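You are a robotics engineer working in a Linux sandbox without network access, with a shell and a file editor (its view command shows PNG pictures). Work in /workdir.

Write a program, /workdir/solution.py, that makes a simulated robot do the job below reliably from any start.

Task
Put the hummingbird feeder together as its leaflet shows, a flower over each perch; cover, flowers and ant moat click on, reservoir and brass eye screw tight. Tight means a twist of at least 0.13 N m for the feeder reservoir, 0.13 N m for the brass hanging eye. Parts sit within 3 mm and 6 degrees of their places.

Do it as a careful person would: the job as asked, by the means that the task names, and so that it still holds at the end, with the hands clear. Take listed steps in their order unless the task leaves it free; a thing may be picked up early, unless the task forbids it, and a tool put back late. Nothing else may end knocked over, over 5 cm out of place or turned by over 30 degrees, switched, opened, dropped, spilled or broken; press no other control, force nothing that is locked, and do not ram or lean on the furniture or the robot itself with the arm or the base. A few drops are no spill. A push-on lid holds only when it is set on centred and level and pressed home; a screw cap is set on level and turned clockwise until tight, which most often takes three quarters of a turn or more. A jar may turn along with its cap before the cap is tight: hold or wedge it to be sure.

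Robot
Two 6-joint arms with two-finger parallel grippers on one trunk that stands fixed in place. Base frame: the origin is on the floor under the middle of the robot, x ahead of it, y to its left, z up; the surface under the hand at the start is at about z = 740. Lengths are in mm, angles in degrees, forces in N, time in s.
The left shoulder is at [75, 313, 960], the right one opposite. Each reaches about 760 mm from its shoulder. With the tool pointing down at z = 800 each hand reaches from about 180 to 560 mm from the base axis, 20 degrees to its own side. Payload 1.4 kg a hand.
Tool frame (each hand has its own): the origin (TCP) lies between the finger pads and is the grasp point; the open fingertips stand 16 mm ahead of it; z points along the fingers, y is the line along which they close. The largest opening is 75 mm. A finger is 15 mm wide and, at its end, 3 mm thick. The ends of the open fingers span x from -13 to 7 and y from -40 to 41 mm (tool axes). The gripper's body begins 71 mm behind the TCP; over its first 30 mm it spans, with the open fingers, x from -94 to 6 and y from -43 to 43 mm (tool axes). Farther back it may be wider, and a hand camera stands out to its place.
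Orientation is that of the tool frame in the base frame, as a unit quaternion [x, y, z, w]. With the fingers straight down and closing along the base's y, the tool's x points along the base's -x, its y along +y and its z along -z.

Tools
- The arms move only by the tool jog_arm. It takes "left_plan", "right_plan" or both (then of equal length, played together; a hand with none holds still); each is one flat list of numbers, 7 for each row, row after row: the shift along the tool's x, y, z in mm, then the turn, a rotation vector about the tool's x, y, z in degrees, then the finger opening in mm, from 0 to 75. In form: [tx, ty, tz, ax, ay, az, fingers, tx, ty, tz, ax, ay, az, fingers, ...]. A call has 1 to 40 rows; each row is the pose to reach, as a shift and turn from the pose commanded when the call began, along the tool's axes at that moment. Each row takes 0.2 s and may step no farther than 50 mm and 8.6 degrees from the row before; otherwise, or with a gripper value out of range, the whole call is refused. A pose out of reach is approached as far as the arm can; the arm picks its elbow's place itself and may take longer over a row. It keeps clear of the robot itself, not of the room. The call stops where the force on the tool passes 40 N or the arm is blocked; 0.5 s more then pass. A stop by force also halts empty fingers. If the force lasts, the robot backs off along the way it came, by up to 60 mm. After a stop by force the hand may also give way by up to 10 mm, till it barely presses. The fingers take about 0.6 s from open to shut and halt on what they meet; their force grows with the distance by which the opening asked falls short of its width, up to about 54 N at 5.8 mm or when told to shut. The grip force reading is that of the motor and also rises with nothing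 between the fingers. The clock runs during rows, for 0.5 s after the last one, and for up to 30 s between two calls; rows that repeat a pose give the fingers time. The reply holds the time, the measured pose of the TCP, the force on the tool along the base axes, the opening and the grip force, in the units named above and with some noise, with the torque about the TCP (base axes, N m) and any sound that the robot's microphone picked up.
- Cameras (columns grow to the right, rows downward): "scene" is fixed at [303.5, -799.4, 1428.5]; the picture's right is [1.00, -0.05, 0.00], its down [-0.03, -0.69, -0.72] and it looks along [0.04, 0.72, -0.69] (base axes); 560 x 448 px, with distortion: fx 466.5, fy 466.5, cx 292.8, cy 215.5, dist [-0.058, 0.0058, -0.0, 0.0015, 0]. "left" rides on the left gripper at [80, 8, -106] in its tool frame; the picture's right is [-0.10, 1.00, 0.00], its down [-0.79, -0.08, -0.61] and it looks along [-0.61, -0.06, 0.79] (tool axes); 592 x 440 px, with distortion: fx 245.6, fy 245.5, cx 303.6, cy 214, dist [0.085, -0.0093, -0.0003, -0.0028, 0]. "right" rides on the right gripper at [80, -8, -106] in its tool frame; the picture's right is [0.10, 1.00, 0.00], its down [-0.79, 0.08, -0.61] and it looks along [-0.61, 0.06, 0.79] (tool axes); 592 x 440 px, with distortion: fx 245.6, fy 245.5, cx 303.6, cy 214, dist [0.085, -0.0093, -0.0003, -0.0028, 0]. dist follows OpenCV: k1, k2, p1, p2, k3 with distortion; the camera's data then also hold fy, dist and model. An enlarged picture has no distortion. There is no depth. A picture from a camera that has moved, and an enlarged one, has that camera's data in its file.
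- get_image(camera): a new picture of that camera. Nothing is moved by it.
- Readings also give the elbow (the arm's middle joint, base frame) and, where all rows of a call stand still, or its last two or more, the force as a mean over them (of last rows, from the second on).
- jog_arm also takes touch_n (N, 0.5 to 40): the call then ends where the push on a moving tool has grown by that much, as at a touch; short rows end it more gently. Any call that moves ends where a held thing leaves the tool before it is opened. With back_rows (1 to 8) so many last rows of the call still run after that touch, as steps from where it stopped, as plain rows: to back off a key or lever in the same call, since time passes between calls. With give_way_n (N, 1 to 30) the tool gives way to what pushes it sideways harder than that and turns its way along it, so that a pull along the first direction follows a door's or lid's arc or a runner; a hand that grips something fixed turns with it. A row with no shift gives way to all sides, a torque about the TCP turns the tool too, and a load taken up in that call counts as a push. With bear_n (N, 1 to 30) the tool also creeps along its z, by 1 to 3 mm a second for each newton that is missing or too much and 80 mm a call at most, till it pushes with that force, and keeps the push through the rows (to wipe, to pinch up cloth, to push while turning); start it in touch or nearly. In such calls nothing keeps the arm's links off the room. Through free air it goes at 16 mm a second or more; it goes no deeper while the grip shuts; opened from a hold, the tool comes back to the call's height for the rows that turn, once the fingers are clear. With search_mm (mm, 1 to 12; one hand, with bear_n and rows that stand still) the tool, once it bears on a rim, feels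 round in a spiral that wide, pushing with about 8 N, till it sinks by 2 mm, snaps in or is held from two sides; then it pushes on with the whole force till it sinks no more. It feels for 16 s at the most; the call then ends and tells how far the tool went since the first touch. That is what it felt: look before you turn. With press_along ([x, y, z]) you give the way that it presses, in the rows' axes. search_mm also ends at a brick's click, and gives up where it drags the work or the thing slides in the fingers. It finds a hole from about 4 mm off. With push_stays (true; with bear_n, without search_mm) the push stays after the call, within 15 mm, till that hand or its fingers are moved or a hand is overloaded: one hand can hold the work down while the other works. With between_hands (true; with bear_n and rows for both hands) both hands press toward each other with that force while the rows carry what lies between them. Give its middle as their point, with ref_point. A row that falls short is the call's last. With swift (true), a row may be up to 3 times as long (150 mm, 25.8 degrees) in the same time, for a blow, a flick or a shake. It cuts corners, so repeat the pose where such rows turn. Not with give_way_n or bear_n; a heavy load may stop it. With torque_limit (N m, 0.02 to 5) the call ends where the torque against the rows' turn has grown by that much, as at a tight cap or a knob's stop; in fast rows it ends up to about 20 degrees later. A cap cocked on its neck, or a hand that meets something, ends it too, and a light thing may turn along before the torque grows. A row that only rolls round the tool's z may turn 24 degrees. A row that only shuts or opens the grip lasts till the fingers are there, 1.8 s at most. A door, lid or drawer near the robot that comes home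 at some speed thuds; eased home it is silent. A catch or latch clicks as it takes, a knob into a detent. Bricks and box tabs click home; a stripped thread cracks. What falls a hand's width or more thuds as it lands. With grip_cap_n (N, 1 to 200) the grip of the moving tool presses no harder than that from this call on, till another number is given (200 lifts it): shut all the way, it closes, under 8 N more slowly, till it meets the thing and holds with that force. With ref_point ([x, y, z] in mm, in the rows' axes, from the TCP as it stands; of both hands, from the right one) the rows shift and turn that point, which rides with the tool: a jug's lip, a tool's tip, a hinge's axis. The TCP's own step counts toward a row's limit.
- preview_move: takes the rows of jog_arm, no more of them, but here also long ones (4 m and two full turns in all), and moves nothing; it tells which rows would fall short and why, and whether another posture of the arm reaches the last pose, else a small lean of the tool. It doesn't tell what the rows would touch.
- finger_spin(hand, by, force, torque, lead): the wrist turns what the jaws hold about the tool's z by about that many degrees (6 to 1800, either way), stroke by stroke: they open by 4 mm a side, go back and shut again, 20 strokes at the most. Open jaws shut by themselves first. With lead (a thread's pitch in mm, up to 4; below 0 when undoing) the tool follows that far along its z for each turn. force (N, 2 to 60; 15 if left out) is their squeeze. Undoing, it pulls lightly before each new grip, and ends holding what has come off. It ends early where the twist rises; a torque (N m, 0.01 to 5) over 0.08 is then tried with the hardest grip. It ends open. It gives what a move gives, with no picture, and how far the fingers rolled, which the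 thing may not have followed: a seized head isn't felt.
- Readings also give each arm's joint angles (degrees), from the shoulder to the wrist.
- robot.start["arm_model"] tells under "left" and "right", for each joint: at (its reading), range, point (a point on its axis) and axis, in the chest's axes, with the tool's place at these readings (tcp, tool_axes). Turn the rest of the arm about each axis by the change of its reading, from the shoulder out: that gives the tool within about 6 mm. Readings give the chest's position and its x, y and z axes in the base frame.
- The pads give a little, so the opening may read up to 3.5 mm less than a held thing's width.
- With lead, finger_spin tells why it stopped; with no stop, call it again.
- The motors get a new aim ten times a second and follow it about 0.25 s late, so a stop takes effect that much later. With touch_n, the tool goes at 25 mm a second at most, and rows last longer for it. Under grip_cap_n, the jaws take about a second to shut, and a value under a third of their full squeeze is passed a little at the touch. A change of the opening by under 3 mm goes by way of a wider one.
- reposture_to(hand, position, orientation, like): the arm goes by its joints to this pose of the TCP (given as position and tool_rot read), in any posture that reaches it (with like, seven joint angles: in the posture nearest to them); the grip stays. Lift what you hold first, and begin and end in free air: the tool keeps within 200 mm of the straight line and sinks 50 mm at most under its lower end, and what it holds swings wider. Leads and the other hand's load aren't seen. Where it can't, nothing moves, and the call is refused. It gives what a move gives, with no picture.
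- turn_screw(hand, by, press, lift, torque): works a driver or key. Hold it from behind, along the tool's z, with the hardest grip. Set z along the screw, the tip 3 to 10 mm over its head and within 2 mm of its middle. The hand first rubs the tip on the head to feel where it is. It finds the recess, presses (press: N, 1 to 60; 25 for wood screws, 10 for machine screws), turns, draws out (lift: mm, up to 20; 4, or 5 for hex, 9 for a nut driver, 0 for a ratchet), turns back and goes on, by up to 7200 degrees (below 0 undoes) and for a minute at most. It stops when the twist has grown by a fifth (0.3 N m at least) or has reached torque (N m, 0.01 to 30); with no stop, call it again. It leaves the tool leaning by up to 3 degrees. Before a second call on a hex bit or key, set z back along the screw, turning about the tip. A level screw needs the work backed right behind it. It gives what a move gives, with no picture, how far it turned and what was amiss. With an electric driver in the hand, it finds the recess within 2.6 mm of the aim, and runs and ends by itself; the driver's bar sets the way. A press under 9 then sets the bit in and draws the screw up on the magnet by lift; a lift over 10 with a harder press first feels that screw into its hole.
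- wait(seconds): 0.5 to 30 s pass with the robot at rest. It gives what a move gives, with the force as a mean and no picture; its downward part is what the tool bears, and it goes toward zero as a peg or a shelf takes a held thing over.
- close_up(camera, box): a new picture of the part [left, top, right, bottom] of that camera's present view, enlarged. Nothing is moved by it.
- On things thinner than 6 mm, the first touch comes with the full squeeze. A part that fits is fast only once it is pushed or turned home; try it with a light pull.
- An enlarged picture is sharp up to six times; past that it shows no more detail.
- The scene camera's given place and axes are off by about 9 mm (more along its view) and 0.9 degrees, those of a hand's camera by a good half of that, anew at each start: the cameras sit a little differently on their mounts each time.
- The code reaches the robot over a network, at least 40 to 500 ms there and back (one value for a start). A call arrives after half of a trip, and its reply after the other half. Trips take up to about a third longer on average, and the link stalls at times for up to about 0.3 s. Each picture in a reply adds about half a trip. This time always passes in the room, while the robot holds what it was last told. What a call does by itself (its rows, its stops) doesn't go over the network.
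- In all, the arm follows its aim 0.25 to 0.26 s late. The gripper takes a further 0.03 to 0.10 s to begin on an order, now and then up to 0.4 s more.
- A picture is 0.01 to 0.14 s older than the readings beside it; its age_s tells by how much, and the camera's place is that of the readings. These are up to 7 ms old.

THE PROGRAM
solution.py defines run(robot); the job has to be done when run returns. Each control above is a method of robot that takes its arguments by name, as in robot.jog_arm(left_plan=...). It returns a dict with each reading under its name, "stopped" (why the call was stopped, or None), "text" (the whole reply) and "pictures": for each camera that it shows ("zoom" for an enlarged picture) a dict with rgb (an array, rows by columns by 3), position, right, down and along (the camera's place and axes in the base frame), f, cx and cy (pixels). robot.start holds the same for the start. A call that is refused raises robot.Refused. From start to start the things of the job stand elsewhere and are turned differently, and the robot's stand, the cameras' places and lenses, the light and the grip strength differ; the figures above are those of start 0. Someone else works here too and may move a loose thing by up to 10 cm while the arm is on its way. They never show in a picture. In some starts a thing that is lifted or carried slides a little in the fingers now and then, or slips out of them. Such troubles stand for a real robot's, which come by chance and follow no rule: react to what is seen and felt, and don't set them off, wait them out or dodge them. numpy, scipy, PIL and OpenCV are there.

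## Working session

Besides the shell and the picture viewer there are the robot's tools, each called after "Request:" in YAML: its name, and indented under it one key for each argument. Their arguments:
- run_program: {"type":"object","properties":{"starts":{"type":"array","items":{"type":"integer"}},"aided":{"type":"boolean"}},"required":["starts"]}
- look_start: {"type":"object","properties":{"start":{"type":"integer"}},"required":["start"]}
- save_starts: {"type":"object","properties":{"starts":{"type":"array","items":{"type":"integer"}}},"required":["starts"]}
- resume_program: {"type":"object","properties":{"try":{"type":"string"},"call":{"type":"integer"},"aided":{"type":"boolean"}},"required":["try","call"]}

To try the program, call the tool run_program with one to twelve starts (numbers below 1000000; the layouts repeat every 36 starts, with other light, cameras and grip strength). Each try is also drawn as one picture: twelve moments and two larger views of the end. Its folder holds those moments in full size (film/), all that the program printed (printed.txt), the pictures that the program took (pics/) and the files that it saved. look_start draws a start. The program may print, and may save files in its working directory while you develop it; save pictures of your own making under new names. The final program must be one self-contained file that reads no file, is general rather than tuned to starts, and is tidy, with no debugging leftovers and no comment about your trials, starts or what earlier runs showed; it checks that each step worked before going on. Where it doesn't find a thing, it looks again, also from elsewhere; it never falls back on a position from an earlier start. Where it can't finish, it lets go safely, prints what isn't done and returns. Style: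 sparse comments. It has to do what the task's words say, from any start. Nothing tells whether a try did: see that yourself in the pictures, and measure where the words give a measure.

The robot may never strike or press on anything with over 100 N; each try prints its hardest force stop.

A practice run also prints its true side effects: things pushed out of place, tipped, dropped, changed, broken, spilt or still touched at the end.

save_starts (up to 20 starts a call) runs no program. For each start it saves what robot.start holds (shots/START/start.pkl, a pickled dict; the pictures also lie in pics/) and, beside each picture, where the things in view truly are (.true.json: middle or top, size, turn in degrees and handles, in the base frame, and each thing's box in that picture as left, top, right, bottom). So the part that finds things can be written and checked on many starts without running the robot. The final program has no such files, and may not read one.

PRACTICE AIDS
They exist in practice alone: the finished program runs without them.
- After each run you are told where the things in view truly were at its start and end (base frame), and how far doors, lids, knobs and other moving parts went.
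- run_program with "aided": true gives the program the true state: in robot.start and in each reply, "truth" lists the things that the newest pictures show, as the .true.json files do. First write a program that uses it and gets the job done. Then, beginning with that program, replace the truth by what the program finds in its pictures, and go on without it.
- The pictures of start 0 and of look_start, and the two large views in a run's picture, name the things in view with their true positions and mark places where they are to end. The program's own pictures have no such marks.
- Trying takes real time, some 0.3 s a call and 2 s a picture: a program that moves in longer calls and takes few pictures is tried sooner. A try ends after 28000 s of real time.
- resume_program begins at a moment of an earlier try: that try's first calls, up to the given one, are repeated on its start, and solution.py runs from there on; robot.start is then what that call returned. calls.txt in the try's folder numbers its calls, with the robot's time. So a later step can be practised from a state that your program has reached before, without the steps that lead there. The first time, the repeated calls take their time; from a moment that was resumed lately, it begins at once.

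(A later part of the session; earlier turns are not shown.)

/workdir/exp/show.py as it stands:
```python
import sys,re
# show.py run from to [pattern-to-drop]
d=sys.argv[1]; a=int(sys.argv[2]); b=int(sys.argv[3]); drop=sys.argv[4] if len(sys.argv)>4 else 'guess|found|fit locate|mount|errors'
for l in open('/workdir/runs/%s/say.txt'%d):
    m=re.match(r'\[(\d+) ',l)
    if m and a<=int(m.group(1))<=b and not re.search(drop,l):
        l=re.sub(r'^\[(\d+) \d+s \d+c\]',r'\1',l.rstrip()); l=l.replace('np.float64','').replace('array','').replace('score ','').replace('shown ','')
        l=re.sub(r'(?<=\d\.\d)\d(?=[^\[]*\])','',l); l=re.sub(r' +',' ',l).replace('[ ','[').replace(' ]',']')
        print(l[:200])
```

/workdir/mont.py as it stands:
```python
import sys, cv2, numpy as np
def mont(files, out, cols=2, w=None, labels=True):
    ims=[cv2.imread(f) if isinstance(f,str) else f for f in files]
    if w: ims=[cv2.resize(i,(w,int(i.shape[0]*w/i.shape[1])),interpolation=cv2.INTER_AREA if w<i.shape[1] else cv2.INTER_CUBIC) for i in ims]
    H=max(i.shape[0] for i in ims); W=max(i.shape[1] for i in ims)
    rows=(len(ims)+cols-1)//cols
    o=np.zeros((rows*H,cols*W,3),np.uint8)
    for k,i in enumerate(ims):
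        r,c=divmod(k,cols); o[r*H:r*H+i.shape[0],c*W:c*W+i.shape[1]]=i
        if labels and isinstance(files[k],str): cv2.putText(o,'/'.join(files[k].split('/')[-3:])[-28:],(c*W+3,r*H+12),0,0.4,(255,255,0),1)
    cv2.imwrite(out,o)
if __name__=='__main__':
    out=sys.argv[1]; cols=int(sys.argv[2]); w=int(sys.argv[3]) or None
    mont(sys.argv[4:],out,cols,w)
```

```bash
cd /workdir && cat src/j_cell.py src/k_hands.py
```

```text
# ---------------------------------------------------------------- looking

# The places of the tool from which an arm surveys its half of the table: x, y and lean.
SURVEY = ((400, 300, 5), (260, 440, 0), (500, 440, 20), (500, 170, 20), (260, 150, 0))


class Cell:
    """The robot and what it knows of the things on the table."""

    def __init__(self, robot):
        self.robot = robot
        self.arms = [Arm(self.call, hand, robot.start) for hand in HANDS]
        self.base, self.table = Thing("base", pose(p=(0, 0, -TABLE))), None
        self.things = [Thing("robot", pose(p=(0, 0, TABLE))), self.base]
        self.stays, self.blanks, self.tried, self.working = [], [], [], None
        self.snaps = self.popped = self.surveys = 0

    def loose(self, *kinds):
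        return [thing for thing in self.things if thing.kind in kinds and thing.parent is None]

    def fitted(self, *kinds):
        return [thing for thing in self.things if thing.kind in kinds and thing.parent is not None]

    def call(self, name, **arguments):
        try:
            reply = getattr(self.robot, name)(**arguments)
        except self.robot.Refused as refusal:
            raise Refusal("%s was refused: %s" % (name, refusal))
        DEV.log(name, arguments, reply)  # dev
        for sound in re.findall("snap|pop", str(reply.get("heard"))):
            change = 1 if sound == "snap" else -1
            self.snaps, self.popped = self.snaps + change, max(self.popped - change, 0)
        for arm in self.arms if "left_position" in reply else ():
            arm.read(reply)
            if arm.load is not None and arm.width < min(arm.held_width - 2.5, 0.7 * arm.held_width):
                part, arm.load, arm.lost = arm.load, None, True
                part.put(raised(part.T, TABLE - part.T[2, 3]))
                raise Trouble("the %s slipped out of the fingers" % part.kind)
        return reply

    def travel(self, arm, T, opening=75):
        """Takes an arm to a pose through free air, once the other is out of the way, its empty fingers no wider than this."""
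        if self.working not in (None, arm):
            self.park(self.working)
        self.working = arm
        goal, spare = arm.angles(T)
        if spare < 1.5:
            arm.failures.append(T)
            raise Blocked("out of the %s arm's reach" % arm.hand)
        if opening < arm.opening - 3:
            arm.grip(opening)
        for q in route(arm, goal, self.things):
            arm.jump(q)

    def park(self, arm):
        options = [(k, arm, [pose(DOWN, (x, y * arm.side, 990))]) for k, (x, y) in enumerate(((280, 480), (190, 560)))]
        self.travel(arm, easiest(options, 75, self.things, 25)[1][0])
        self.working = None

    def visit(self, arms, point, distance, turn=0.0):
        """Brings a camera to rest at a distance from a point."""
        arm, T = viewpoint(arms, point, distance, self.things, turn)
        self.travel(arm, T)
        arm.rest(3, 75)
        return arm

    def close_up(self, arm, thing, spare):
        """An enlarged picture of a part, with the other parts nearby noted as hiding it."""
        view = arm.close_up(apply(thing.T, thing.shape.shell), spare)
        self.screen(view, thing)
        return view

    def others(self, thing):
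        """All things but this one; the base and its cover count as one."""
        return [other for other in self.things if other is not thing
                and not ({thing.kind, other.kind} == {"base", "cover"} and thing.root is other.root)]

    def screen(self, view, thing):
        for other in self.others(thing):
            if other.shape and norm(other.middle - thing.middle) < 230:
                view.hide(other.shape, other.T, 1.5)

    def sight(self, arm, thing, reach=4.0):
        """Corrects the place of a part that is about where it is believed to be; otherwise looks around for it."""
        view = self.close_up(arm, thing, 8 + reach)
        found = fit([view], thing.shape, first_guess(view, thing.shape, thing.T), reach, (8, 8, 3, 1.5, 1.5, 8))
        DEV.fit(view, thing.shape, thing.T, found, thing.kind)  # dev
        if found.score > (0.68 if thing is self.base else 0.6):
            self.note(view, thing, found)
            return view
        try:
            return self.locate(arm, thing, 45)
        except Trouble:
            if thing is not self.base or found.shown > 0.35 or found.score < 0.25:
                raise
        return view

    def track(self, arm):
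        """Follows the base if it has slid a little since it was last seen. Tells whether it could."""
        base = self.base
        view = self.close_up(arm, base, 11)
        seen = base.T @ base.bias
        found = fit([view], base.shape, seen, 3, (4, 4, 0.02, 0.02, 0.02, 4))
        DEV.fit(view, base.shape, seen, found, "track")  # dev
        if found.score > 0.62:
            base.put(found.T @ inv(base.bias))
        return found.score > 0.62

    def base_fits(self, view, spare):
        """Fits of the base by the colours of all that is on it, with their worth."""
        base = self.base
        members = [(part.shape, inv(base.T) @ part.T) for part in [base] + self.fitted("perch", "flower", "moat")]
        T = best_cover(view, members, base.T, spare)
        fits = [fit([view], base.shape, T, reach, (12, 12, 18, 5, 5, 10), 9) for reach in (3, 10)]
        DEV.say("  guess base", gap(base.T, T), [round(found.score, 2) for found in fits])  # dev
        return [(found.score * min(1, found.shown / 0.25) + 0.45, found) for found in fits]

    def part_fits(self, view, thing, spare):
        """Fits of a part to its edges nearby and to the patches of its colour, with their worth."""
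        shape, valid = thing.shape, unhidden(view, self.things)
        rivals = [other for other in self.loose(*SHAPES) if alike(other, thing)]
        patches = blobs(view, shape.colour, unhidden(view, self.things, shape.colour))
        valid = np.any([valid] + patches, 0)

        def is_own(T):
            return min(rivals, key=lambda other: norm(other.middle - apply(T, shape.middle))) is thing

        guesses, results = [], []
        for blob in patches:
            matches = match_blob(view, blob, valid, shape, rests_at(view, blob, thing.kind, self.things))
            by_rest = {round(T[2, 3]): (overlap, T) for overlap, T in matches[::-1] if overlap > 0.3}
            guesses += [(overlap, T) for overlap, T in by_rest.values() if is_own(T)]
        starts = [(T, 3 + shape.radius / 9) for _, T in sorted(guesses, key=lambda guess: -guess[0])[:5]]
        for T, reach in starts + [(best_edges(view, shape, thing.T, min(spare, 30)), 2.5)]:
            tilt = 8 if shape.radius < 35 else 4
            found = fit([view], shape, T, reach, (12, 12, 2 + shape.radius / 8, tilt, tilt, 10), 9)
            drawn = (view.silhouette(shape, found.T) > 0) & valid
            overlap = max([(drawn & blob).sum() / (drawn | blob).sum() for blob in patches] + [0.5 * (shape.colour == "clear")])
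            low = lowest(shape, found.T)
            afloat = max(-low if self.is_propped(thing, found.T) else abs(low), 4) - 4
            DEV.say("  guess", "z %.1f -> score %.2f overlap %.2f low %.1f" % (T[2, 3] - TABLE, found.score, overlap, low))  # dev
            if is_own(found.T):
                results.append((found.score * min(1, found.shown / 0.3) + overlap - afloat / 20, found))
        return results

    def is_propped(self, thing, T):
        """Whether a part at this pose may rest on something other than the table."""
        points = apply(T, thing.shape.shell)
        return any(other.distance(points).min() < 5 for other in self.others(thing) if other.kind != "robot")

    def locate(self, arm, thing, spare):
        """Finds anew how a loose part lies, within spare of where it is believed to be."""
        view = self.close_up(arm, thing, spare)
        results = self.base_fits(view, spare) if thing is self.base else self.part_fits(view, thing, spare)
        worth, found = max(results, key=lambda result: result[0], default=(0, Fit(thing.T)))
        DEV.fit(view, thing.shape, thing.T, found, "locate " + thing.kind)  # dev
        if worth < 1.05:
            raise Trouble("the %s is not where it was" % thing.kind)
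        if thing.kind == "cover":
            found.T = turned_to_holes(view, found.T)
        found.T = nearest_turn(thing.kind, found.T, thing.T)
        thing.stay = thing.stay if self.table is None else None
        self.note(view, thing, found)
        return view

    def note(self, view, thing, found):
        """Takes a fit as a part's place and, if it stands level, learns the arm's errors from it."""
        level = thing.kind != "perch" and found.T[2, 2] > 0.975
        if level and thing.kind in ("base", "cover", "moat") and found.score > 0.75 and found.shown > 0.4:
            if thing.stay is None:
                thing.stay = Stay(thing.kind, found.T)
                self.stays = self.stays[:1] + self.stays[1:][-14:] + [thing.stay]
            thing.stay.add(view, found)
            calibrate(self.arms, self.stays, 3 if self.table is None else 1)
            before, view.T = view.T, view.arm.camera(view.bent)
            found.T = view.T @ inv(before) @ found.T
        rest = levelled(found.T) if level else found.T
        low = lowest(thing.shape, rest)
        on_table = thing is self.base or abs(low) < 4 and not (low > 0 and self.is_propped(thing, rest))
        thing.put(found.blend(raised(rest, -low), (99, 99, 0.6 if on_table else 99, *[0.25 if level else 9] * 2, 99)))
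        thing.examined, thing.bias = True, inv(thing.T) @ found.T

    def examine(self, thing):
        """Goes to look at a loose part and at those right beside it."""
        for _ in range(3):
            expected, turn = thing.middle, (0, -50, 50)[(self.surveys - 1 + thing.looks) % 3]
            self.blanks.append(Thing(thing.kind, thing.T))
            arm = self.visit(self.arms, expected, 150 + 1.2 * thing.shape.radius, turn)
            self.locate(arm, thing, 40)
            self.blanks.pop()
            if norm(thing.middle - expected) < 25:
                break
        for other in self.loose(*SHAPES):
            if not other.examined and thing.distance(other.middle) < other.shape.radius + 30:
                with contextlib.suppress(Trouble):
                    self.locate(arm, other, 25)
        return arm

    def tour(self):
        """Pictures of the whole table; each tour takes them from other places than the last."""
        views, aside = [], (0, 1, -1)[self.surveys % 3]
        self.surveys += 1
        for arm in sorted(self.arms, key=lambda arm: arm is not self.working):
            for x, y, lean in SURVEY:
                T = pose(rot_y(-lean) @ rot_z(25 * aside) @ DOWN, (x, y * arm.side - 35 * aside, 980))
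                if room([T], 75, self.things) > 20 and arm.angles(T)[1] > 2:
                    self.travel(arm, T)
                    arm.rest(2, 75)
                    if arm.mount is arm.given_mount:
                        find_mount(arm)
                    views.append(arm.picture())
        return views

    def find_base(self, views):
        base, guesses = self.base, [(1, self.base.T)] * (self.table is not None)
        for view in views:
            valid = unhidden(view, self.loose("leaflet"))
            for blob in blobs(view, "red", valid):
                for overlap, T in match_blob(view, blob, valid, base.shape, resting_poses("base"))[:1]:
                    if overlap > (0.3 if self.fitted("cover") else 0.45):
                        found = fit([view], base.shape, T, 14, (25, 25, 25, 6, 6, 10))
                        guesses.append((overlap * found.score ** 2 * found.shown ** 0.5, T))
        DEV.say("base guesses", [(round(w, 2), T[:2, 3].round()) for w, T in sorted(guesses, key=lambda g: -g[0])])  # dev
        for _, T in sorted(guesses, key=lambda guess: -guess[0])[:4]:
            base.put(nearest_turn("base", T, base.T))
            base.stay = None
            with contextlib.suppress(Trouble):
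                arm = self.visit(self.arms, base.middle, 300)
                self.locate(arm, base, 50)
                return arm
        raise Trouble("the base is not to be seen")

    def tune(self):
        """Learns the errors of both arms by looking at the base from several sides."""
        for arm in sorted(self.arms, key=lambda arm: arm is not self.working):
            for distance, turn in ((240, 80), (240, -80), (320, 20), (210, 0)):
                with contextlib.suppress(Trouble):
                    self.locate(self.visit([arm], self.base.middle, distance, turn), self.base, 40)
            DEV.say("errors", arm.hand, arm.errors)  # dev

    def find_loose(self, views, kinds, table, earlier):
        """Replaces the loose parts of these kinds, and the furniture, by what the views show or was seen earlier."""
        self.things = [thing for thing in self.things if thing.kind == "robot" or thing.root is self.base] + table.things
        found = detect(views, kinds, self.things, table)
        for old in earlier:
            same = [entry for entry in found if alike(entry[1], old) and norm(entry[1].middle - old.middle) < 22]
            found = [entry for entry in found if entry not in same]
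            found.append((0.06 + sum(weight for weight, _ in same), Thing(old.kind, old.T)))
        for kind in kinds:
            ranked = [(weight * 0.3 ** sum(blank.kind == kind and norm(blank.middle - thing.middle) < 25
                                           for blank in self.blanks), thing) for weight, thing in found if thing.kind == kind]
            ranked.sort(key=lambda entry: -entry[0])
            DEV.say("found", kind, [(round(w, 2), t.middle.round()) for w, t in ranked[:COUNTS[kind] + 1]])  # dev
            self.things += [thing for _, thing in ranked[:COUNTS[kind] - len(self.fitted(kind))]]

    def survey(self):
        """Finds everything anew."""
        if self.surveys == 0:
            for arm in self.arms:
                arm.balance = colour_balance(arm.lens)
                self.park(arm)
        views, earlier = self.tour(), [part for part in self.loose(*ORDER) if part.examined]
        self.find_loose(views, ["reservoir"], Table(views), earlier)
        arm = self.find_base(views)
        if self.table is None:
            self.tune()
        else:
            self.audit(arm)
        for view in views:
            view.T = view.arm.camera(view.bent)
        self.table = Table(views)
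        self.find_loose(views, [kind for kind in ORDER if len(self.fitted(kind)) < COUNTS[kind]], self.table, earlier)
        DEV.survey(self)  # dev

    def shows(self, view, part):
        """Whether a part is seen at its place; None if that is hidden or unclear. A perch askew is noted for pressing."""
        view.unhide()
        self.screen(view, part)
        shown, share = presence(view, part.shape, part.T, view.open)
        if part.kind == "reservoir" or part.kind == "perch" and share > 0.2:
            found = fit([view], part.shape, first_guess(view, part.shape, part.T), 3, (3, 3, 3, 3, 3, 3))
            DEV.fit(view, part.shape, part.T, found, "seated " + part.kind)  # dev
            shown, share = found.shown / 2, found.score - 0.12
            if part.kind == "perch" and found.shown > 0.3 and (found.score < 0.85 or gap(part.T, found.T)[2] > 4.2):
                part.firm = part.pressed
        DEV.say("  shows", part.kind, "%.2f %.2f" % (shown, share))  # dev
        return None if shown < 0.15 or 0.35 < share < 0.5 else bool(share > 0.4)

    def audit(self, arm):
        """Looks which seats of the feeder are taken, and corrects what is believed. Firm parts get a second chance."""
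        self.sight(arm, self.base, 8)
        view = arm.close_up(apply(self.base.T, np.vstack([circle(110, 20), circle(30, 225)])))
        for kind in ORDER[1:]:
            for parent, seat in itertools.product([self.base] if kind == "perch" else self.fitted(SEATS[kind][0]),
                                                  SEATS[kind][1]):
                known = [part for part in self.fitted(kind) if norm((part.pose - seat)[:2, 3]) < 9]
                part = known[0] if known else Thing(kind, seat)
                part.parent = parent
                covered_up = any(other.parent is part for other in self.things) or kind == "gasket" and self.fitted("reservoir")
                seen = None if covered_up else self.shows(view, part)
                if seen and not known:
                    part.firm = kind == "gasket"
                    self.things.append(part)
                part.misses = 0 if seen else part.misses + (seen is False)
                if known and part.misses > part.firm:
                    self.things.remove(part)

    def turn_of(self, view, parts):
        """How far a ring of parts on the feeder is turned from where it is believed to be."""
        T, ring = self.base.T, joined([(part.shape, inv(self.base.T) @ part.T) for part in parts])
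        found = fit([view], ring, best_cover(view, [(ring, np.eye(4))], T, 5), 2, (3, 3, 1, 0.5, 0.5, 4))
        DEV.fit(view, ring, T, found, "ring " + parts[0].kind)  # dev
        return gap(T, found.T)[5]

    def measure_cover(self, arm):
        """Finds how far the cover is turned on the base, by its flowers and the perches or else by its holes."""
        cover, flowers = self.fitted("cover")[0], self.fitted("flower")
        view = self.sight(arm, self.base)
        view.unhide()
        if flowers:
            view = arm.close_up(apply(self.base.T, circle(110, 20)))
            for part in self.fitted("reservoir", "moat"):
                view.hide(part.shape, part.T, 1.5)
            turn = self.turn_of(view, flowers)
            view.hide(cover.shape, cover.T, 1.0)
            turn -= self.turn_of(view, self.fitted("perch"))
        else:
            found = fit([view], cover.shape, turned_to_holes(view, cover.T), 1.5, (0.3, 0.3, 0.3, 0.2, 0.2, 2))
            DEV.fit(view, cover.shape, cover.T, found, "holes")  # dev
            turn = gap(cover.T, found.T)[5]
        self.seat_cover(cover, wrap(heading(cover.pose[:, 0]) + turn, 90))
        DEV.say("cover turn %.1f" % heading(cover.pose[:, 0]))  # dev
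        return heading(cover.pose[:, 0])

    def seat_cover(self, cover, turn):
        cover.parent, cover.hand, cover.pose = self.base, None, pose(rot_z(turn), SEATS["cover"][1][0][:3, 3])
        self.base.shape = joined([(SHAPES["base"], np.eye(4)), (cover.shape, cover.pose)])
# ---------------------------------------------------------------- handling

# By how much a part may turn about its own axis as the fingers close on it.
TWISTS = {"base": (8, 16, 28), "flower": (10, 25), "perch": (15, 30, 60)}


class Hands(Cell):
    """Taking, carrying and setting down."""

    def check_hold(self, arm):
        """Finds how the load sits in the fingers, also if it has slid or swung."""
        part = arm.load
        view = self.close_up(arm, part, 14)
        view.T = arm.eye
        slack = (2, 1, 1.5, 2, 4, 2)
        best = fit([view], part.shape, first_guess(view, part.shape, part.pose), 3, slack)
        if best.score < 0.68:
            down = unit(-arm.T[2, :3] * (1, 0, 1))
            starts = [shifted(part.pose, by * down) for by in (-9, -4.5, 4.5, 9, 13.5, 18)]
            starts += [shifted(part.pose, by * np.cross(down, (0, 1, 0))) for by in (-5, 5)]
            starts += [pose(rot_y(turn)) @ part.pose for turn in (-36, -24, -12, 12, 24, 36)]
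            starts += [part.pose @ pose(rot_z(side * turn)) for turn in TWISTS.get(part.kind, ()) for side in (-1, 1)]
            other = max((fit([view], part.shape, first_guess(view, part.shape, T), 4, slack) for T in starts),
                        key=lambda found: found.score)
            DEV.say("  hold %.2f, other %.2f" % (best.score, other.score), gap(part.pose, other.T))  # dev
            best = other if other.score > max(best.score + 0.15, 0.62) else best
        if part.kind == "cover":
            best.T = turned_to_holes(view, best.T)
        DEV.fit(view, part.shape, part.pose, best, "held " + part.kind)  # dev
        if best.score > 0.52:
            part.pose = best.T
        return best.score > 0.52

    def take(self, part, plan):
        """From just behind a grasp, closes on a part and lifts it."""
        arm, grasp = plan.arm, plan.grasp
        stand_off = np.clip(22 - apply(inv(grasp.T), part.shape.shell)[:, 2].min(), 12, 45)
        at, part.source = part.T @ grasp.T, part.T
        arm.failures.append(at)
        arm.glide(backed(at, stand_off), rest=1)
        arm.settle(backed(at, stand_off), 2.0, tries=2)
        self.sight(arm, part)
        if norm(gap(at, part.T @ grasp.T)) > 8:
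            self.withdraw(arm)
            return False
        at = part.T @ grasp.T
        arm.glide(at, 8)
        if arm.settle(at, 1.2, tries=4, rise=1.0) > 4.5:
            DEV.say("did not arrive", gap(arm.T, at))  # dev
            part.examined = False
            self.withdraw(arm)
            return False
        DEV.say("at grasp", gap(arm.T, at))  # dev
        DEV.fit(self.close_up(arm, part, 14), part.shape, part.T, Fit(part.T), "at", True)  # dev
        arm.grip(0)
        DEV.say("gripped %.1f of %.1f" % (arm.width, grasp.width))  # dev
        part.examined, part.stay = False, None
        if abs(arm.width + 0.8 - grasp.width) > 3.5 or arm.width < 1.5:
            arm.grip(plan.opening)
            self.withdraw(arm)
            return False
        part.put(part.T, hand=arm)
        part.pose[1, 3] -= apply(part.pose, grasp.T[:3, 3])[1]
        arm.load, arm.held_width = part, arm.width
        arm.glide(self.above(arm, arm.T, 45), 15, rest=1)
        if self.check_hold(arm):
            arm.failures.pop()
            return True
        arm.glide(raised(at, 4), 8, rest=1)
        self.let_go(arm, 14)
        self.withdraw(arm)
        return False

    def above(self, arm, T, height):
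        """The pose raised by as much of a height as the arm can reach."""
        poses = np.array([raised(T, by) for by in np.linspace(height, 0, 9)])
        return poses[np.argmax(arm.angles(poses)[1] > 3)]

    def withdraw(self, arm):
        arm.glide(way_out(arm, arm.T, max(arm.width, 0), self.things), 15, rest=1)

    def let_go(self, arm, extra=10):
        """Opens the fingers, with no push left in the arm."""
        part = arm.load
        arm.push(0, (0, 0, 0), 2)
        if part is not None:
            part.put(part.T)
        arm.load = None
        arm.grip(arm.width + extra)

    def set_down(self, arm, goal):
        part = arm.load
        self.travel(arm, self.above(arm, goal @ inv(part.pose), 35))
        arm.rest(2)
        self.check_hold(arm)
        there = goal @ inv(part.pose)
        arm.glide(raised(there, 6), 10, rest=1)
        arm.settle(raised(there, 6), 2.0, tries=2)
        arm.glide(raised(arm.T, there[2, 3] - arm.T[2, 3] - 2), 2.5, rest=1)
        DEV.say("set down", part.kind, goal[:2, 3].round(), gap(goal, part.T), arm.force)  # dev
        self.let_go(arm, 14)
        part.examined, part.stay = False, None
        self.withdraw(arm)

    def stops(self, part, every_rest=False, taboo=()):
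        taboo = list(taboo) + [self.base.T] * (part is not self.base)
        return stopovers(part, free_spots(self.table, part, self.things, taboo), every_rest)

    def plan(self, part, goals):
        """The next move that brings a part toward one of its goals, and the stops if it ends at one."""
        best, via = choose(self.arms, part, goals, self.things), None
        for every_rest in (False, True):
            if best is None or best.cost > DETOUR + 2 and not every_rest:
                stops, falls = self.stops(part, every_rest)
                costs = remaining_costs(self.arms, part, stops, falls, goals, self.things)
                detour = choose(self.arms, part, stops, self.things, costs, best.cost if best else np.inf)
                if detour is not None:
                    best, via = detour, (stops, 2 * costs)
        if best is None:
            raise Stuck("no way was found to take the %s" % part.kind)
        DEV.plan(part, best, via)  # dev
        return best, via

    def fetch(self, part, goals):
        """Takes a part, by way of the table if need be. Returns the arm and the goal that it is held for."""
        for _ in range(7):
            if not part.examined:
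                self.examine(part)
            plan, via = self.plan(part, goals)
            arm, planned = plan.arm, part.T
            try:
                self.travel(arm, backed(planned @ plan.grasp.T, 55), plan.opening)
            except Blocked:
                arm.failures.append(backed(planned @ plan.grasp.T, 40))
                continue
            arm.rest(3, plan.opening)
            self.sight(arm, part)
            change = gap(planned @ plan.grasp.T, part.T @ plan.grasp.T)
            if norm(change[:3]) > 12 or norm(change[3:]) > 15 or strain(arm, (part.T @ plan.grasp.T)[None]) == np.inf:
                continue
            if self.take(part, plan):
                goal = None if via else best_goal(arm, goals, self.things)
                if goal is not None:
                    return arm, goal
                self.set_aside(arm, via)
            else:
                part.looks += 1
        raise Trouble("the %s could not be taken" % part.kind)

    def set_aside(self, arm, via=None):
        """Sets the load down on the table, at one of the stops given if it can."""
        part = arm.load
        goal = None
        for drop in (0, 4) * bool(via):
            goal = best_goal(arm, raised(via[0], drop), self.things, via[1]) if goal is None else goal
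        for drop, every_rest in itertools.product((0, 4, 9), (False, True)):
            if goal is None:
                stops = raised(self.stops(part, every_rest)[0], drop)
                goal = best_goal(arm, stops, self.things, norm(stops[:, :3, 3] - part.middle, axis=1) / 150)
        self.set_down(arm, raised(part.source, 4) if goal is None else goal)

    def move_base(self, period, cost_of, unease=0.0):
        """Brings the base to the place that costs least, clearing that first.

        Its turn there matters up to a period. To stay costs unease more.
        """
        base = self.base
        if cost_of(base.T[None])[0] + unease < DETOUR + 2:
            return
        places = work_places(self.table, base, self.things, range(0, period, max(15, period // 12)))
        costs = cost_of(np.array([T for T, _, _ in places])) + [crowding for _, crowding, _ in places]
        costs[0] += unease
        for k in np.argsort(costs)[:25]:
            T, _, blocking = places[k]
            if k == 0 or costs[k] == np.inf:
                break
            goals = np.array([T @ pose(rot_z(a)) for a in range(0, 360, period)])
            if choose(self.arms, base, goals, [thing for thing in self.things if thing not in blocking], 0.0):
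                DEV.say("move base", T[:2, 3], "%.1f for %.1f" % (costs[k], costs[0]), [b.kind for b in blocking])  # dev
                for part in blocking:
                    self.set_down(*self.fetch(part, self.stops(part, taboo=[T])[0]))
                self.set_down(*self.fetch(base, goals))
                self.examine(base)
                return
        DEV.say("base stays %.1f" % costs[0])  # dev
```

```bash
cd /workdir && python3 exp/show.py 046_start46 440 490 | cut -c1-220; ls runs/046_start46/dbg | tail -30 | tr '\n' ' '
```

```text
443 peck perch [-0.5 0.7] rise 0.6 [0.8 2.9 2.3] [0.6 2.6 0.5] [0.6 2.6 0.3] F [-0.8 -2. 4.9]
446 fit held perch 0.95 0.59 [-0.0 -0.0 0.3 -0.0 0.0 0.0]
447 fit base 0.99 0.57 [0.2 -0.0 0.9 0.3 0.0 -0.1]
451 peck perch [0. 0.] rise -0.0 [-0.1 0.2 -0.0] [-1.6 -1.7 -7.6] F [0.1 -1. 1.4]
452 down [-1.8 -1.9 -0.7 0.0 0.3 -0.1] [0.4 -0.5 1.1]
453 fit held perch 0.93 0.40 [-0.1 -0.2 -0.0 -0.1 0.0 -0.5]
454 fit base 0.98 0.61 [-0.5 -1.0 -1.5 -0.1 -0.0 0.0]
454 home? True [-0.6 0.3 0.6 0.0 0.4 0.3]
459 fit base 0.97 0.63 [1.0 -0.1 1.7 0.1 -0.0 0.1]
460 fit seated perch 0.95 0.78 [-1.1 0.6 -0.0 -1.9 -2.2 0.0]
460 shows perch 0.39 0.83
460 ===== flower
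464 plan flower [516. 3. 750.] tilt 0 cost 4.1 right lean -20 w 27 open 49 tool 20 > 20
469 fit flower 0.82 1.00 [0.1 -2.0 0.5 0.0 -0.2 -0.0]
471 fit flower 0.91 1.00 [0.7 -0.3 0.3 -0.0 -0. -0.0]
472 at grasp [-0.5 0.4 -0.8 -0.0 0.0 0.0]
474 gripped 23.9 of 27.0
476 fit held flower 0.91 0.77 [0.3 0.4 -0.0 0.2 0.0 -0.2]
479 fit held flower 0.80 0.78 [0.2 0.1 -0.2 -0.1 0.1 0.0]
480 fit base 0.96 0.57 [0.4 -2.5 -0.3 -0.2 0.0 -0.4]
483 fit base 0.96 0.56 [-2.1 1.3 -0.7 -0.1 0.3 0.5]
840_base.jpg 843_base.jpg 852_base.jpg 853_locate_base.jpg 859_locate_moat.jpg 862_moat.jpg 865_moat.jpg 869_at.jpg 872_held_moat.jpg 875_held_moat.jpg 876_base.jpg 879_base.jpg 893_base.jpg 899_base.jpg 910_locate_eye.jpg 914_eye.jpg 917_eye.jpg 920_at.jpg 923_held_eye.jpg 927_held_eye.jpg 928_base.jpg 930_base.jpg 931_top.jpg 943_base.jpg 949_base.jpg 958_base.jpg 959_locate_base.jpg 996_locate_base.jpg 997_base.jpg 998_seated_perch.jpg 
```

```bash
cd /workdir && sed -n 430,500p runs/046_start46/say.txt | cut -c1-200; python3 mont.py tmp/m.png 3 520 runs/046_start46/dbg/{943_base,949_base,958_base,959_locate_base,996_locate_base,997_base}.jpg
```

```text
[894 1152s 121c]   shows moat 0.98 0.95
[899 1160s 122c] fit base score 0.95 shown 0.50 [ 0.83  1.05 -0.67  0.15 -0.27 -0.44]
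[904 1168s 123c] HEARD snap
[904 1168s 123c] pressed cover [ 0.93  0.22  1.35 -0.07  0.19 -0.04] [-2.4 -3.7  6.1] 1
[906 1170s 123c] ===== eye
[910 1176s 123c]   guess z 0.0 -> score 0.93 overlap 0.84 low -1.4
[910 1176s 123c]   guess z 11.5 -> score 0.12 overlap 0.48 low 0.0
[910 1176s 124c]   guess z 0.0 -> score 0.05 overlap 0.51 low 0.1
[910 1176s 124c]   guess z 11.5 -> score 0.31 overlap 0.54 low -2.8
[910 1176s 124c]   guess z 0.0 -> score 0.94 overlap 0.84 low -1.3
[910 1176s 124c] fit locate eye score 0.94 shown 1.00 [ 11.81 -10.43  -1.18  -0.55  -0.24  12.46]
[910 1176s 124c] plan eye [503.  64. 760.] tilt 0 cost 2.7 left lean -20 w 4.7 open 26.7 tool 20 > 20 
[914 1181s 124c] fit eye score 0.96 shown 1.00 [ 0.52 -0.77 -1.74 -0.4  -0.38 -1.33]
[917 1184s 125c] fit eye score 0.92 shown 1.00 [ 1.05 -0.56 -0.42 -0.13  0.41  1.47]
[919 1186s 125c] at grasp [ 0.22 -0.2  -0.49  0.07  0.37 -0.38]
[921 1188s 125c] gripped 4.2 of 4.7
[923 1190s 125c] fit held eye score 0.88 shown 0.62 [-0.51 -0.24  0.21 -0.47  0.06 -0.08]
[927 1194s 125c] fit held eye score 0.83 shown 0.62 [ 0.04  0.02 -0.41  0.11 -0.38 -0.06]
[928 1194s 125c] fit base score 0.88 shown 0.12 [1.06 2.15 0.1  0.06 0.02 0.82]
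[930 1197s 126c] fit base score 0.98 shown 0.12 [ 0.15  0.31  0.56  0.22  0.09 -0.01]
[931 1197s 126c] fit top score 0.95 shown 0.80 [ 0.66  0.94  0.1  -0.38  0.1   0.1 ]
[938 1206s 126c] peck eye [0. 0.] rise -0.0 [ 0.17 -0.38  3.83] [-0.04 -0.03 -3.03] F [-0.1  0.4 -0.3]
[939 1208s 127c] HEARD pop
[939 1208s 127c] down [ 0.69 -0.87  4.51  0.79  0.52 -0.11] [-0.2  0.1  0.6]
[941 1213s 127c] stroke eye 83 of [84] False [-2.9  2.2  1.4] [-0.04 -0.04  0.02]
[943 1214s 127c] fit base score 0.91 shown 0.13 [-2.07  1.37  0.51  0.48  0.15 -0.51]
[944 1216s 127c] turned 83 False
[949 1222s 128c] fit base score 0.92 shown 0.48 [ 3.02  0.36  0.49 -0.41  0.48  0.07]
[953 1229s 128c] HEARD snap
[953 1229s 128c] pressed cover [ 1.26  0.06  3.07 -0.48  0.13  0.09] [-4.   2.7  4.4] 1
[958 1235s 128c] fit base score 0.00 shown 0.00 [ 0.  0.  0.  0.  0. -0.]
[959 1235s 129c]   guess base [4.95 5.4  0.   0.01 0.01 4.25] [np.float64(0.94), np.float64(0.94)]
[959 1235s 129c] fit locate base score 0.94 shown 0.03 [ 1.33  2.54 -2.36  0.62 -0.18 -0.35]
[959 1235s 129c] TROUBLE the base is not where it was locate:158 < sight:92 < regrip:261 < tighten:316 < step:363 < assemble:403
[992 1271s 133c] found reservoir [(np.float64(0.02), array([ 450., -156.,  802.])), (np.float64(0.02), array([ 319., -281.,  768.]))]
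[992 1271s 135c] base guesses [(1, array([317.,  -6.])), (np.float64(0.38), array([309.,  -7.])), (np.float64(0.26), array([308., -13.])), (np.float64(0.16), array([303., -11.])), (np.float64(0.11), a
[996 1280s 136c]   guess base [-1.5  -3.5   0.   -0.   -0.   -1.75] [np.float64(0.82), np.float64(0.84)]
[996 1280s 136c] fit locate base score 0.84 shown 0.53 [-1.24 -2.07 -1.62  0.22 -0.06 -0.96]
[997 1280s 137c] fit base score 0.79 shown 0.56 [ 0.24  0.47 -0.54  0.09 -0.02  0.03]
[998 1280s 137c] fit seated perch score 1.00 shown 0.09 [-0.74  0.67 -0.43  0.01  0.01  0.54]
[998 1280s 137c]   shows perch 0.04 0.88
[998 1280s 137c] fit seated perch score 0.97 shown 0.69 [ 0.01  1.62 -0.53 -2.59 -0.66 -0.1 ]
[998 1280s 137c]   shows perch 0.35 0.85
[998 1280s 137c] fit seated perch score 1.00 shown 0.53 [-0.64 -0.16  0.47 -0.2  -1.55  0.66]
[998 1280s 137c]   shows perch 0.26 0.88
[998 1280s 138c] fit seated perch score 1.00 shown 0.74 [ 1.31  0.14 -0.91  2.67  1.97 -0.28]
[998 1280s 138c]   shows perch 0.37 0.88
[998 1280s 138c]   shows flower 0.00 0.00
[998 1280s 138c]   shows flower 0.72 0.75
[998 1280s 138c]   shows flower 0.75 0.90
[998 1280s 138c]   shows flower 0.75 0.95
[998 1280s 138c]   shows eye 0.91 0.69
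[998 1280s 141c] survey errors bas 13 boa 13 sta 5 lea 3
[1004 1294s 141c] fit base score 0.00 shown 0.00 [ 0.  0.  0. -0.  0. -0.]
[1005 1294s 142c]   guess base [ 8.1  13.95  0.    0.   -0.    6.75] [np.float64(0.18), np.float64(0.81)]
[1005 1294s 142c] fit locate base score 0.81 shown 0.03 [ 3.1   4.98 -0.82 -0.28 -0.27  0.35]
[1005 1294s 142c] TROUBLE the base is not where it was locate:158 < sight:92 < regrip:261 < tighten:316 < step:363 < assemble:403
[1038 1330s 146c] found reservoir [(np.float64(0.01), array([ 204., -336.,  802.])), (np.float64(0.01), array([ 348., -223.,  802.]))]
[1038 1330s 148c] base guesses [(1, array([316.,  -8.])), (np.float64(0.34), array([316.,  -3.])), (np.float64(0.27), array([313.,  -4.])), (np.float64(0.24), array([313.,  -8.])), (np.float64(0.13), 
[1041 1338s 149c]   guess base [-1.   0.5  0.  -0.   0.  -0. ] [np.float64(0.85), np.float64(0.84)]
[1041 1338s 149c] fit locate base score 0.85 shown 0.54 [-0.81  0.98 -0.92  0.04 -0.02  0.27]
[1042 1338s 149c] fit base score 0.80 shown 0.56 [ 0.35  0.25 -0.44 -0.05 -0.02 -0.02]
[1043 1338s 150c] fit seated perch score 1.00 shown 0.09 [-0.88  0.89 -0.38  0.1   0.04  0.59]
[1043 1338s 150c]   shows perch 0.05 0.88
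[1043 1338s 150c] fit seated perch score 0.96 shown 0.69 [ 0.14  1.51 -0.55 -2.45 -0.62  0.06]
[1043 1338s 150c]   shows perch 0.35 0.84
[1043 1338s 150c] fit seated perch score 1.00 shown 0.53 [-0.67 -0.    0.51  0.54 -1.69  0.71]
[1043 1338s 150c]   shows perch 0.26 0.88
[1043 1338s 150c] fit seated perch score 0.95 shown 0.74 [ 1.39  0.02 -0.95  2.32  2.34 -0.18]
[1043 1338s 150c]   shows perch 0.37 0.83
[1043 1338s 150c]   shows flower 0.00 0.00
```

View /workdir/tmp/m.png

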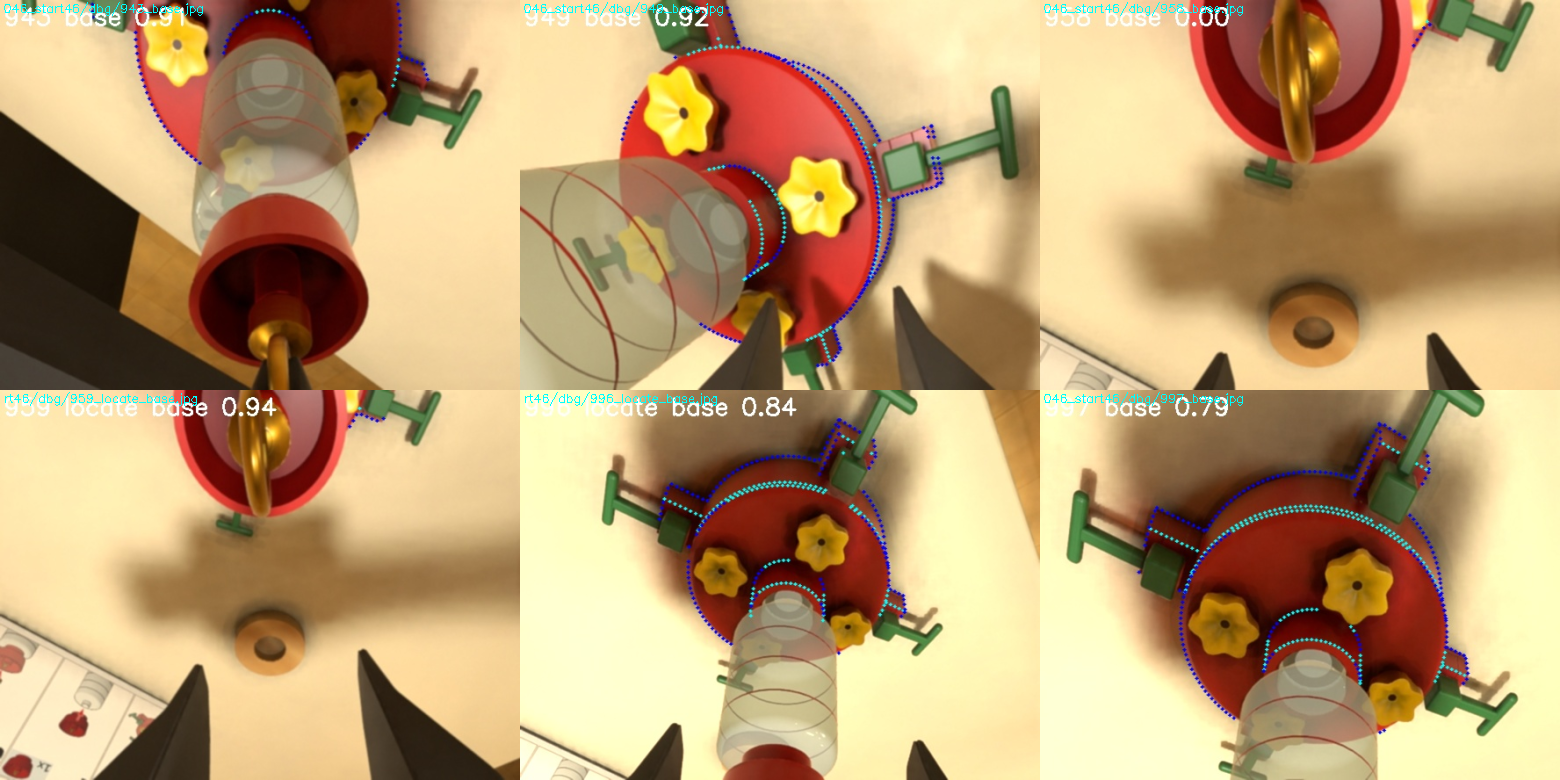

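```bash
cd /workdir && sed -n '735,826p' runs/046_start36/say.txt | cut -c1-200 | grep -v "seated\|shows" ; ls runs/046_start36/dbg | sort -n | tail -22 | tr '\n' ' '
```

```text
[1541 2342s 273c] stroke reservoir 79 of [129] True [-1.  -0.3  2.5] [-0.12 -0.24 -0.09]
[1543 2345s 273c] stroke reservoir 1 of [130] True [-0.4 -1.1  2.9] [-0.15 -0.3  -0.12]
[1545 2347s 273c] fit base score 0.91 shown 0.40 [ 2.94 -0.27 -0.59  0.12 -0.19 -1.16]
[1546 2349s 273c] turned 748 True
[1547 2351s 273c] ===== moat
[1551 2355s 274c]   guess z 0.0 -> score 0.98 overlap 0.98 low 6.9
[1551 2355s 275c]   guess z 14.8 -> score 0.46 overlap 0.90 low 2.7
[1551 2355s 275c]   guess z 40.6 -> score 0.49 overlap 0.86 low 1.7
[1551 2355s 275c]   guess z 20.7 -> score 0.41 overlap 0.80 low 1.6
[1551 2355s 275c]   guess z 0.0 -> score 0.98 overlap 0.98 low 6.9
[1551 2355s 275c] fit locate moat score 0.98 shown 1.00 [ 7.02  4.05  7.24  0.84 -0.88 -1.19]
[1551 2355s 276c] plan moat [322. 459. 762.] tilt 0 cost 0.9 left lean -10 w 53 open 75 tool 10 > 9 
[1554 2361s 276c] fit moat score 0.96 shown 1.00 [-0.44  3.77  1.9  -0.48 -0.37  0.14]
[1557 2364s 276c] fit moat score 0.95 shown 1.00 [-0.1  -0.92  0.4  -0.59 -0.31 -0.31]
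[1562 2372s 276c] at grasp [-0.21  0.32 -1.2  -0.33  0.55 -0.06]
[1564 2375s 276c] gripped 50.8 of 53.0
[1566 2376s 277c] fit held moat score 0.92 shown 0.91 [ 0.73 -0.92 -0.86  0.83  0.48  0.02]
[1570 2382s 277c] fit held moat score 0.93 shown 0.91 [-0.08 -0.02  0.06  0.08 -0.05  0.02]
[1571 2382s 278c] fit base score 0.94 shown 0.30 [-1.55 -1.5  -0.72 -0.19  0.15 -0.16]
[1574 2387s 279c] fit base score 0.93 shown 0.40 [-0.52 -0.81 -0.33 -0.23  0.07 -0.13]
[1583 2402s 279c] peck moat [0. 0.] rise -0.0 [ 0.55 -0.95  4.19] [-0.   -0.55 -0.99] [-0.   -0.09 -2.18] [-0.4   0.37 -6.19] F [0.1 0.4 1.7]
[1584 2403s 279c] down [-0.27  0.32  1.21  0.57  1.07  0.17] [0.6 0.6 3. ]
[1585 2405s 279c] HEARD snap
[1585 2405s 279c] push 6 [-0.38  1.04  0.06  0.77  1.09  0.2 ] [0.4 1.3 8.1] 1
[1590 2411s 280c] fit base score 0.95 shown 0.46 [ 0.32 -0.49  0.01 -0.19  0.03  0.09]
[1591 2411s 280c] ===== eye
[1596 2419s 281c]   guess z 0.0 -> score 0.35 overlap 0.48 low -0.7
[1596 2419s 281c]   guess z 11.5 -> score 0.33 overlap 0.39 low 1.2
[1596 2419s 282c]   guess z 11.5 -> score 0.33 overlap 0.15 low -1.7
[1596 2419s 282c] fit locate eye score 0.35 shown 1.00 [-28.92   8.31 -12.01  29.63 109.69  61.65]
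[1596 2419s 282c] TROUBLE the eye is not where it was locate:158 < examine:189 < fetch:128 < fit_part:159 < step:364 < assemble:403
[1629 2460s 289c] found reservoir [(np.float64(0.0), array([ 356., -180.,  768.]))]
[1629 2460s 291c] base guesses [(1, array([364., 121.])), (np.float64(0.24), array([351., 126.])), (np.float64(0.23), array([374., 112.])), (np.float64(0.22), array([353., 132.])), (np.float64(0.18), 
[1632 2473s 293c]   guess base [ 0.5  -1.    0.    0.   -0.   -0.75] [np.float64(0.75), np.float64(0.75)]
[1632 2473s 293c] fit locate base score 0.75 shown 0.55 [ 1.03 -0.47 -0.22  0.53  0.05 -0.37]
[1633 2473s 294c] fit base score 0.73 shown 0.57 [-0.    0.55 -0.36  0.36  0.01  0.07]
[1634 2473s 304c] found eye [(np.float64(0.09), array([ 421., -365.,  760.])), (np.float64(0.02), array([ 433., -577.,  747.]))]
[1634 2473s 304c] survey errors bas 14 boa 8 sta 9 lea 10 eye 745
[1634 2473s 304c] ===== eye
[1637 2491s 305c]   guess z 11.5 -> score 0.18 overlap 0.33 low -0.4
[1637 2491s 305c]   guess z 0.0 -> score 0.13 overlap 0.32 low -0.3
[1637 2491s 305c]   guess z 0.0 -> score 0.03 overlap 0.02 low -0.0
[1637 2491s 305c] fit locate eye score 0.18 shown 1.00 [  65.47  -11.84   11.39  -27.   -100.92    0.59]
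[1637 2491s 305c] TROUBLE the eye is not where it was locate:158 < examine:189 < fetch:128 < fit_part:159 < step:364 < assemble:403
[1670 2532s 311c] found reservoir []
[1670 2532s 313c] base guesses [(1, array([365., 121.])), (np.float64(0.29), array([353., 119.])), (np.float64(0.29), array([362., 117.])), (np.float64(0.17), array([348., 128.])), (np.float64(0.11), 
[1673 2542s 316c]   guess base [-0.5  0.   0.   0.   0.   0. ] [np.float64(0.77), np.float64(0.77)]
[1673 2542s 316c] fit locate base score 0.77 shown 0.56 [ 0.18  0.31 -0.11  0.45  0.04  0.14]
[1674 2542s 316c] fit base score 0.75 shown 0.57 [-0.25  0.47  0.03  0.31  0.07  0.13]
[1675 2542s 324c] found eye [(np.float64(0.07), array([ 429., -555.,  760.])), (np.float64(0.01), array([ 938., -218.,  747.]))]
[1675 2542s 324c] survey errors bas 15 boa 5 sta 9 lea 10 eye 920
[1675 2542s 324c] ===== eye
[1678 2558s 325c]   guess z 0.0 -> score 0.22 overlap 0.72 low -1.9
[1678 2558s 325c]   guess z 11.5 -> score 0.24 overlap 0.85 low -0.7
[1678 2558s 325c]   guess z 11.5 -> score 0.00 overlap 0.36 low 0.2
[1678 2558s 325c]   guess z 11.5 -> score 0.08 overlap 0.38 low 0.1
[1678 2558s 325c]   guess z 0.0 -> score 0.03 overlap 0.41 low -0.1
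[1678 2558s 325c]   guess z 0.0 -> score 0.06 overlap 0.23 low -0.2
[1678 2558s 325c] fit locate eye score 0.24 shown 0.21 [ 82.19   1.49  11.5  -15.24 105.88 -30.68]
[1678 2558s 325c] TROUBLE the eye is not where it was locate:158 < examine:189 < fetch:128 < fit_part:159 < step:364 < assemble:403
[1680 2563s 325c] end
1523_base.jpg 1531_base.jpg 1535_base.jpg 1545_base.jpg 1551_locate_moat.jpg 1554_moat.jpg 1557_moat.jpg 1563_at.jpg 1566_held_moat.jpg 1570_held_moat.jpg 1571_base.jpg 1574_base.jpg 1590_base.jpg 1596_locate_eye.jpg 1632_locate_base.jpg 1633_base.jpg 1634_seated_perch.jpg 1637_locate_eye.jpg 1673_locate_base.jpg 1674_base.jpg 1675_seated_perch.jpg 1678_locate_eye.jpg 
```

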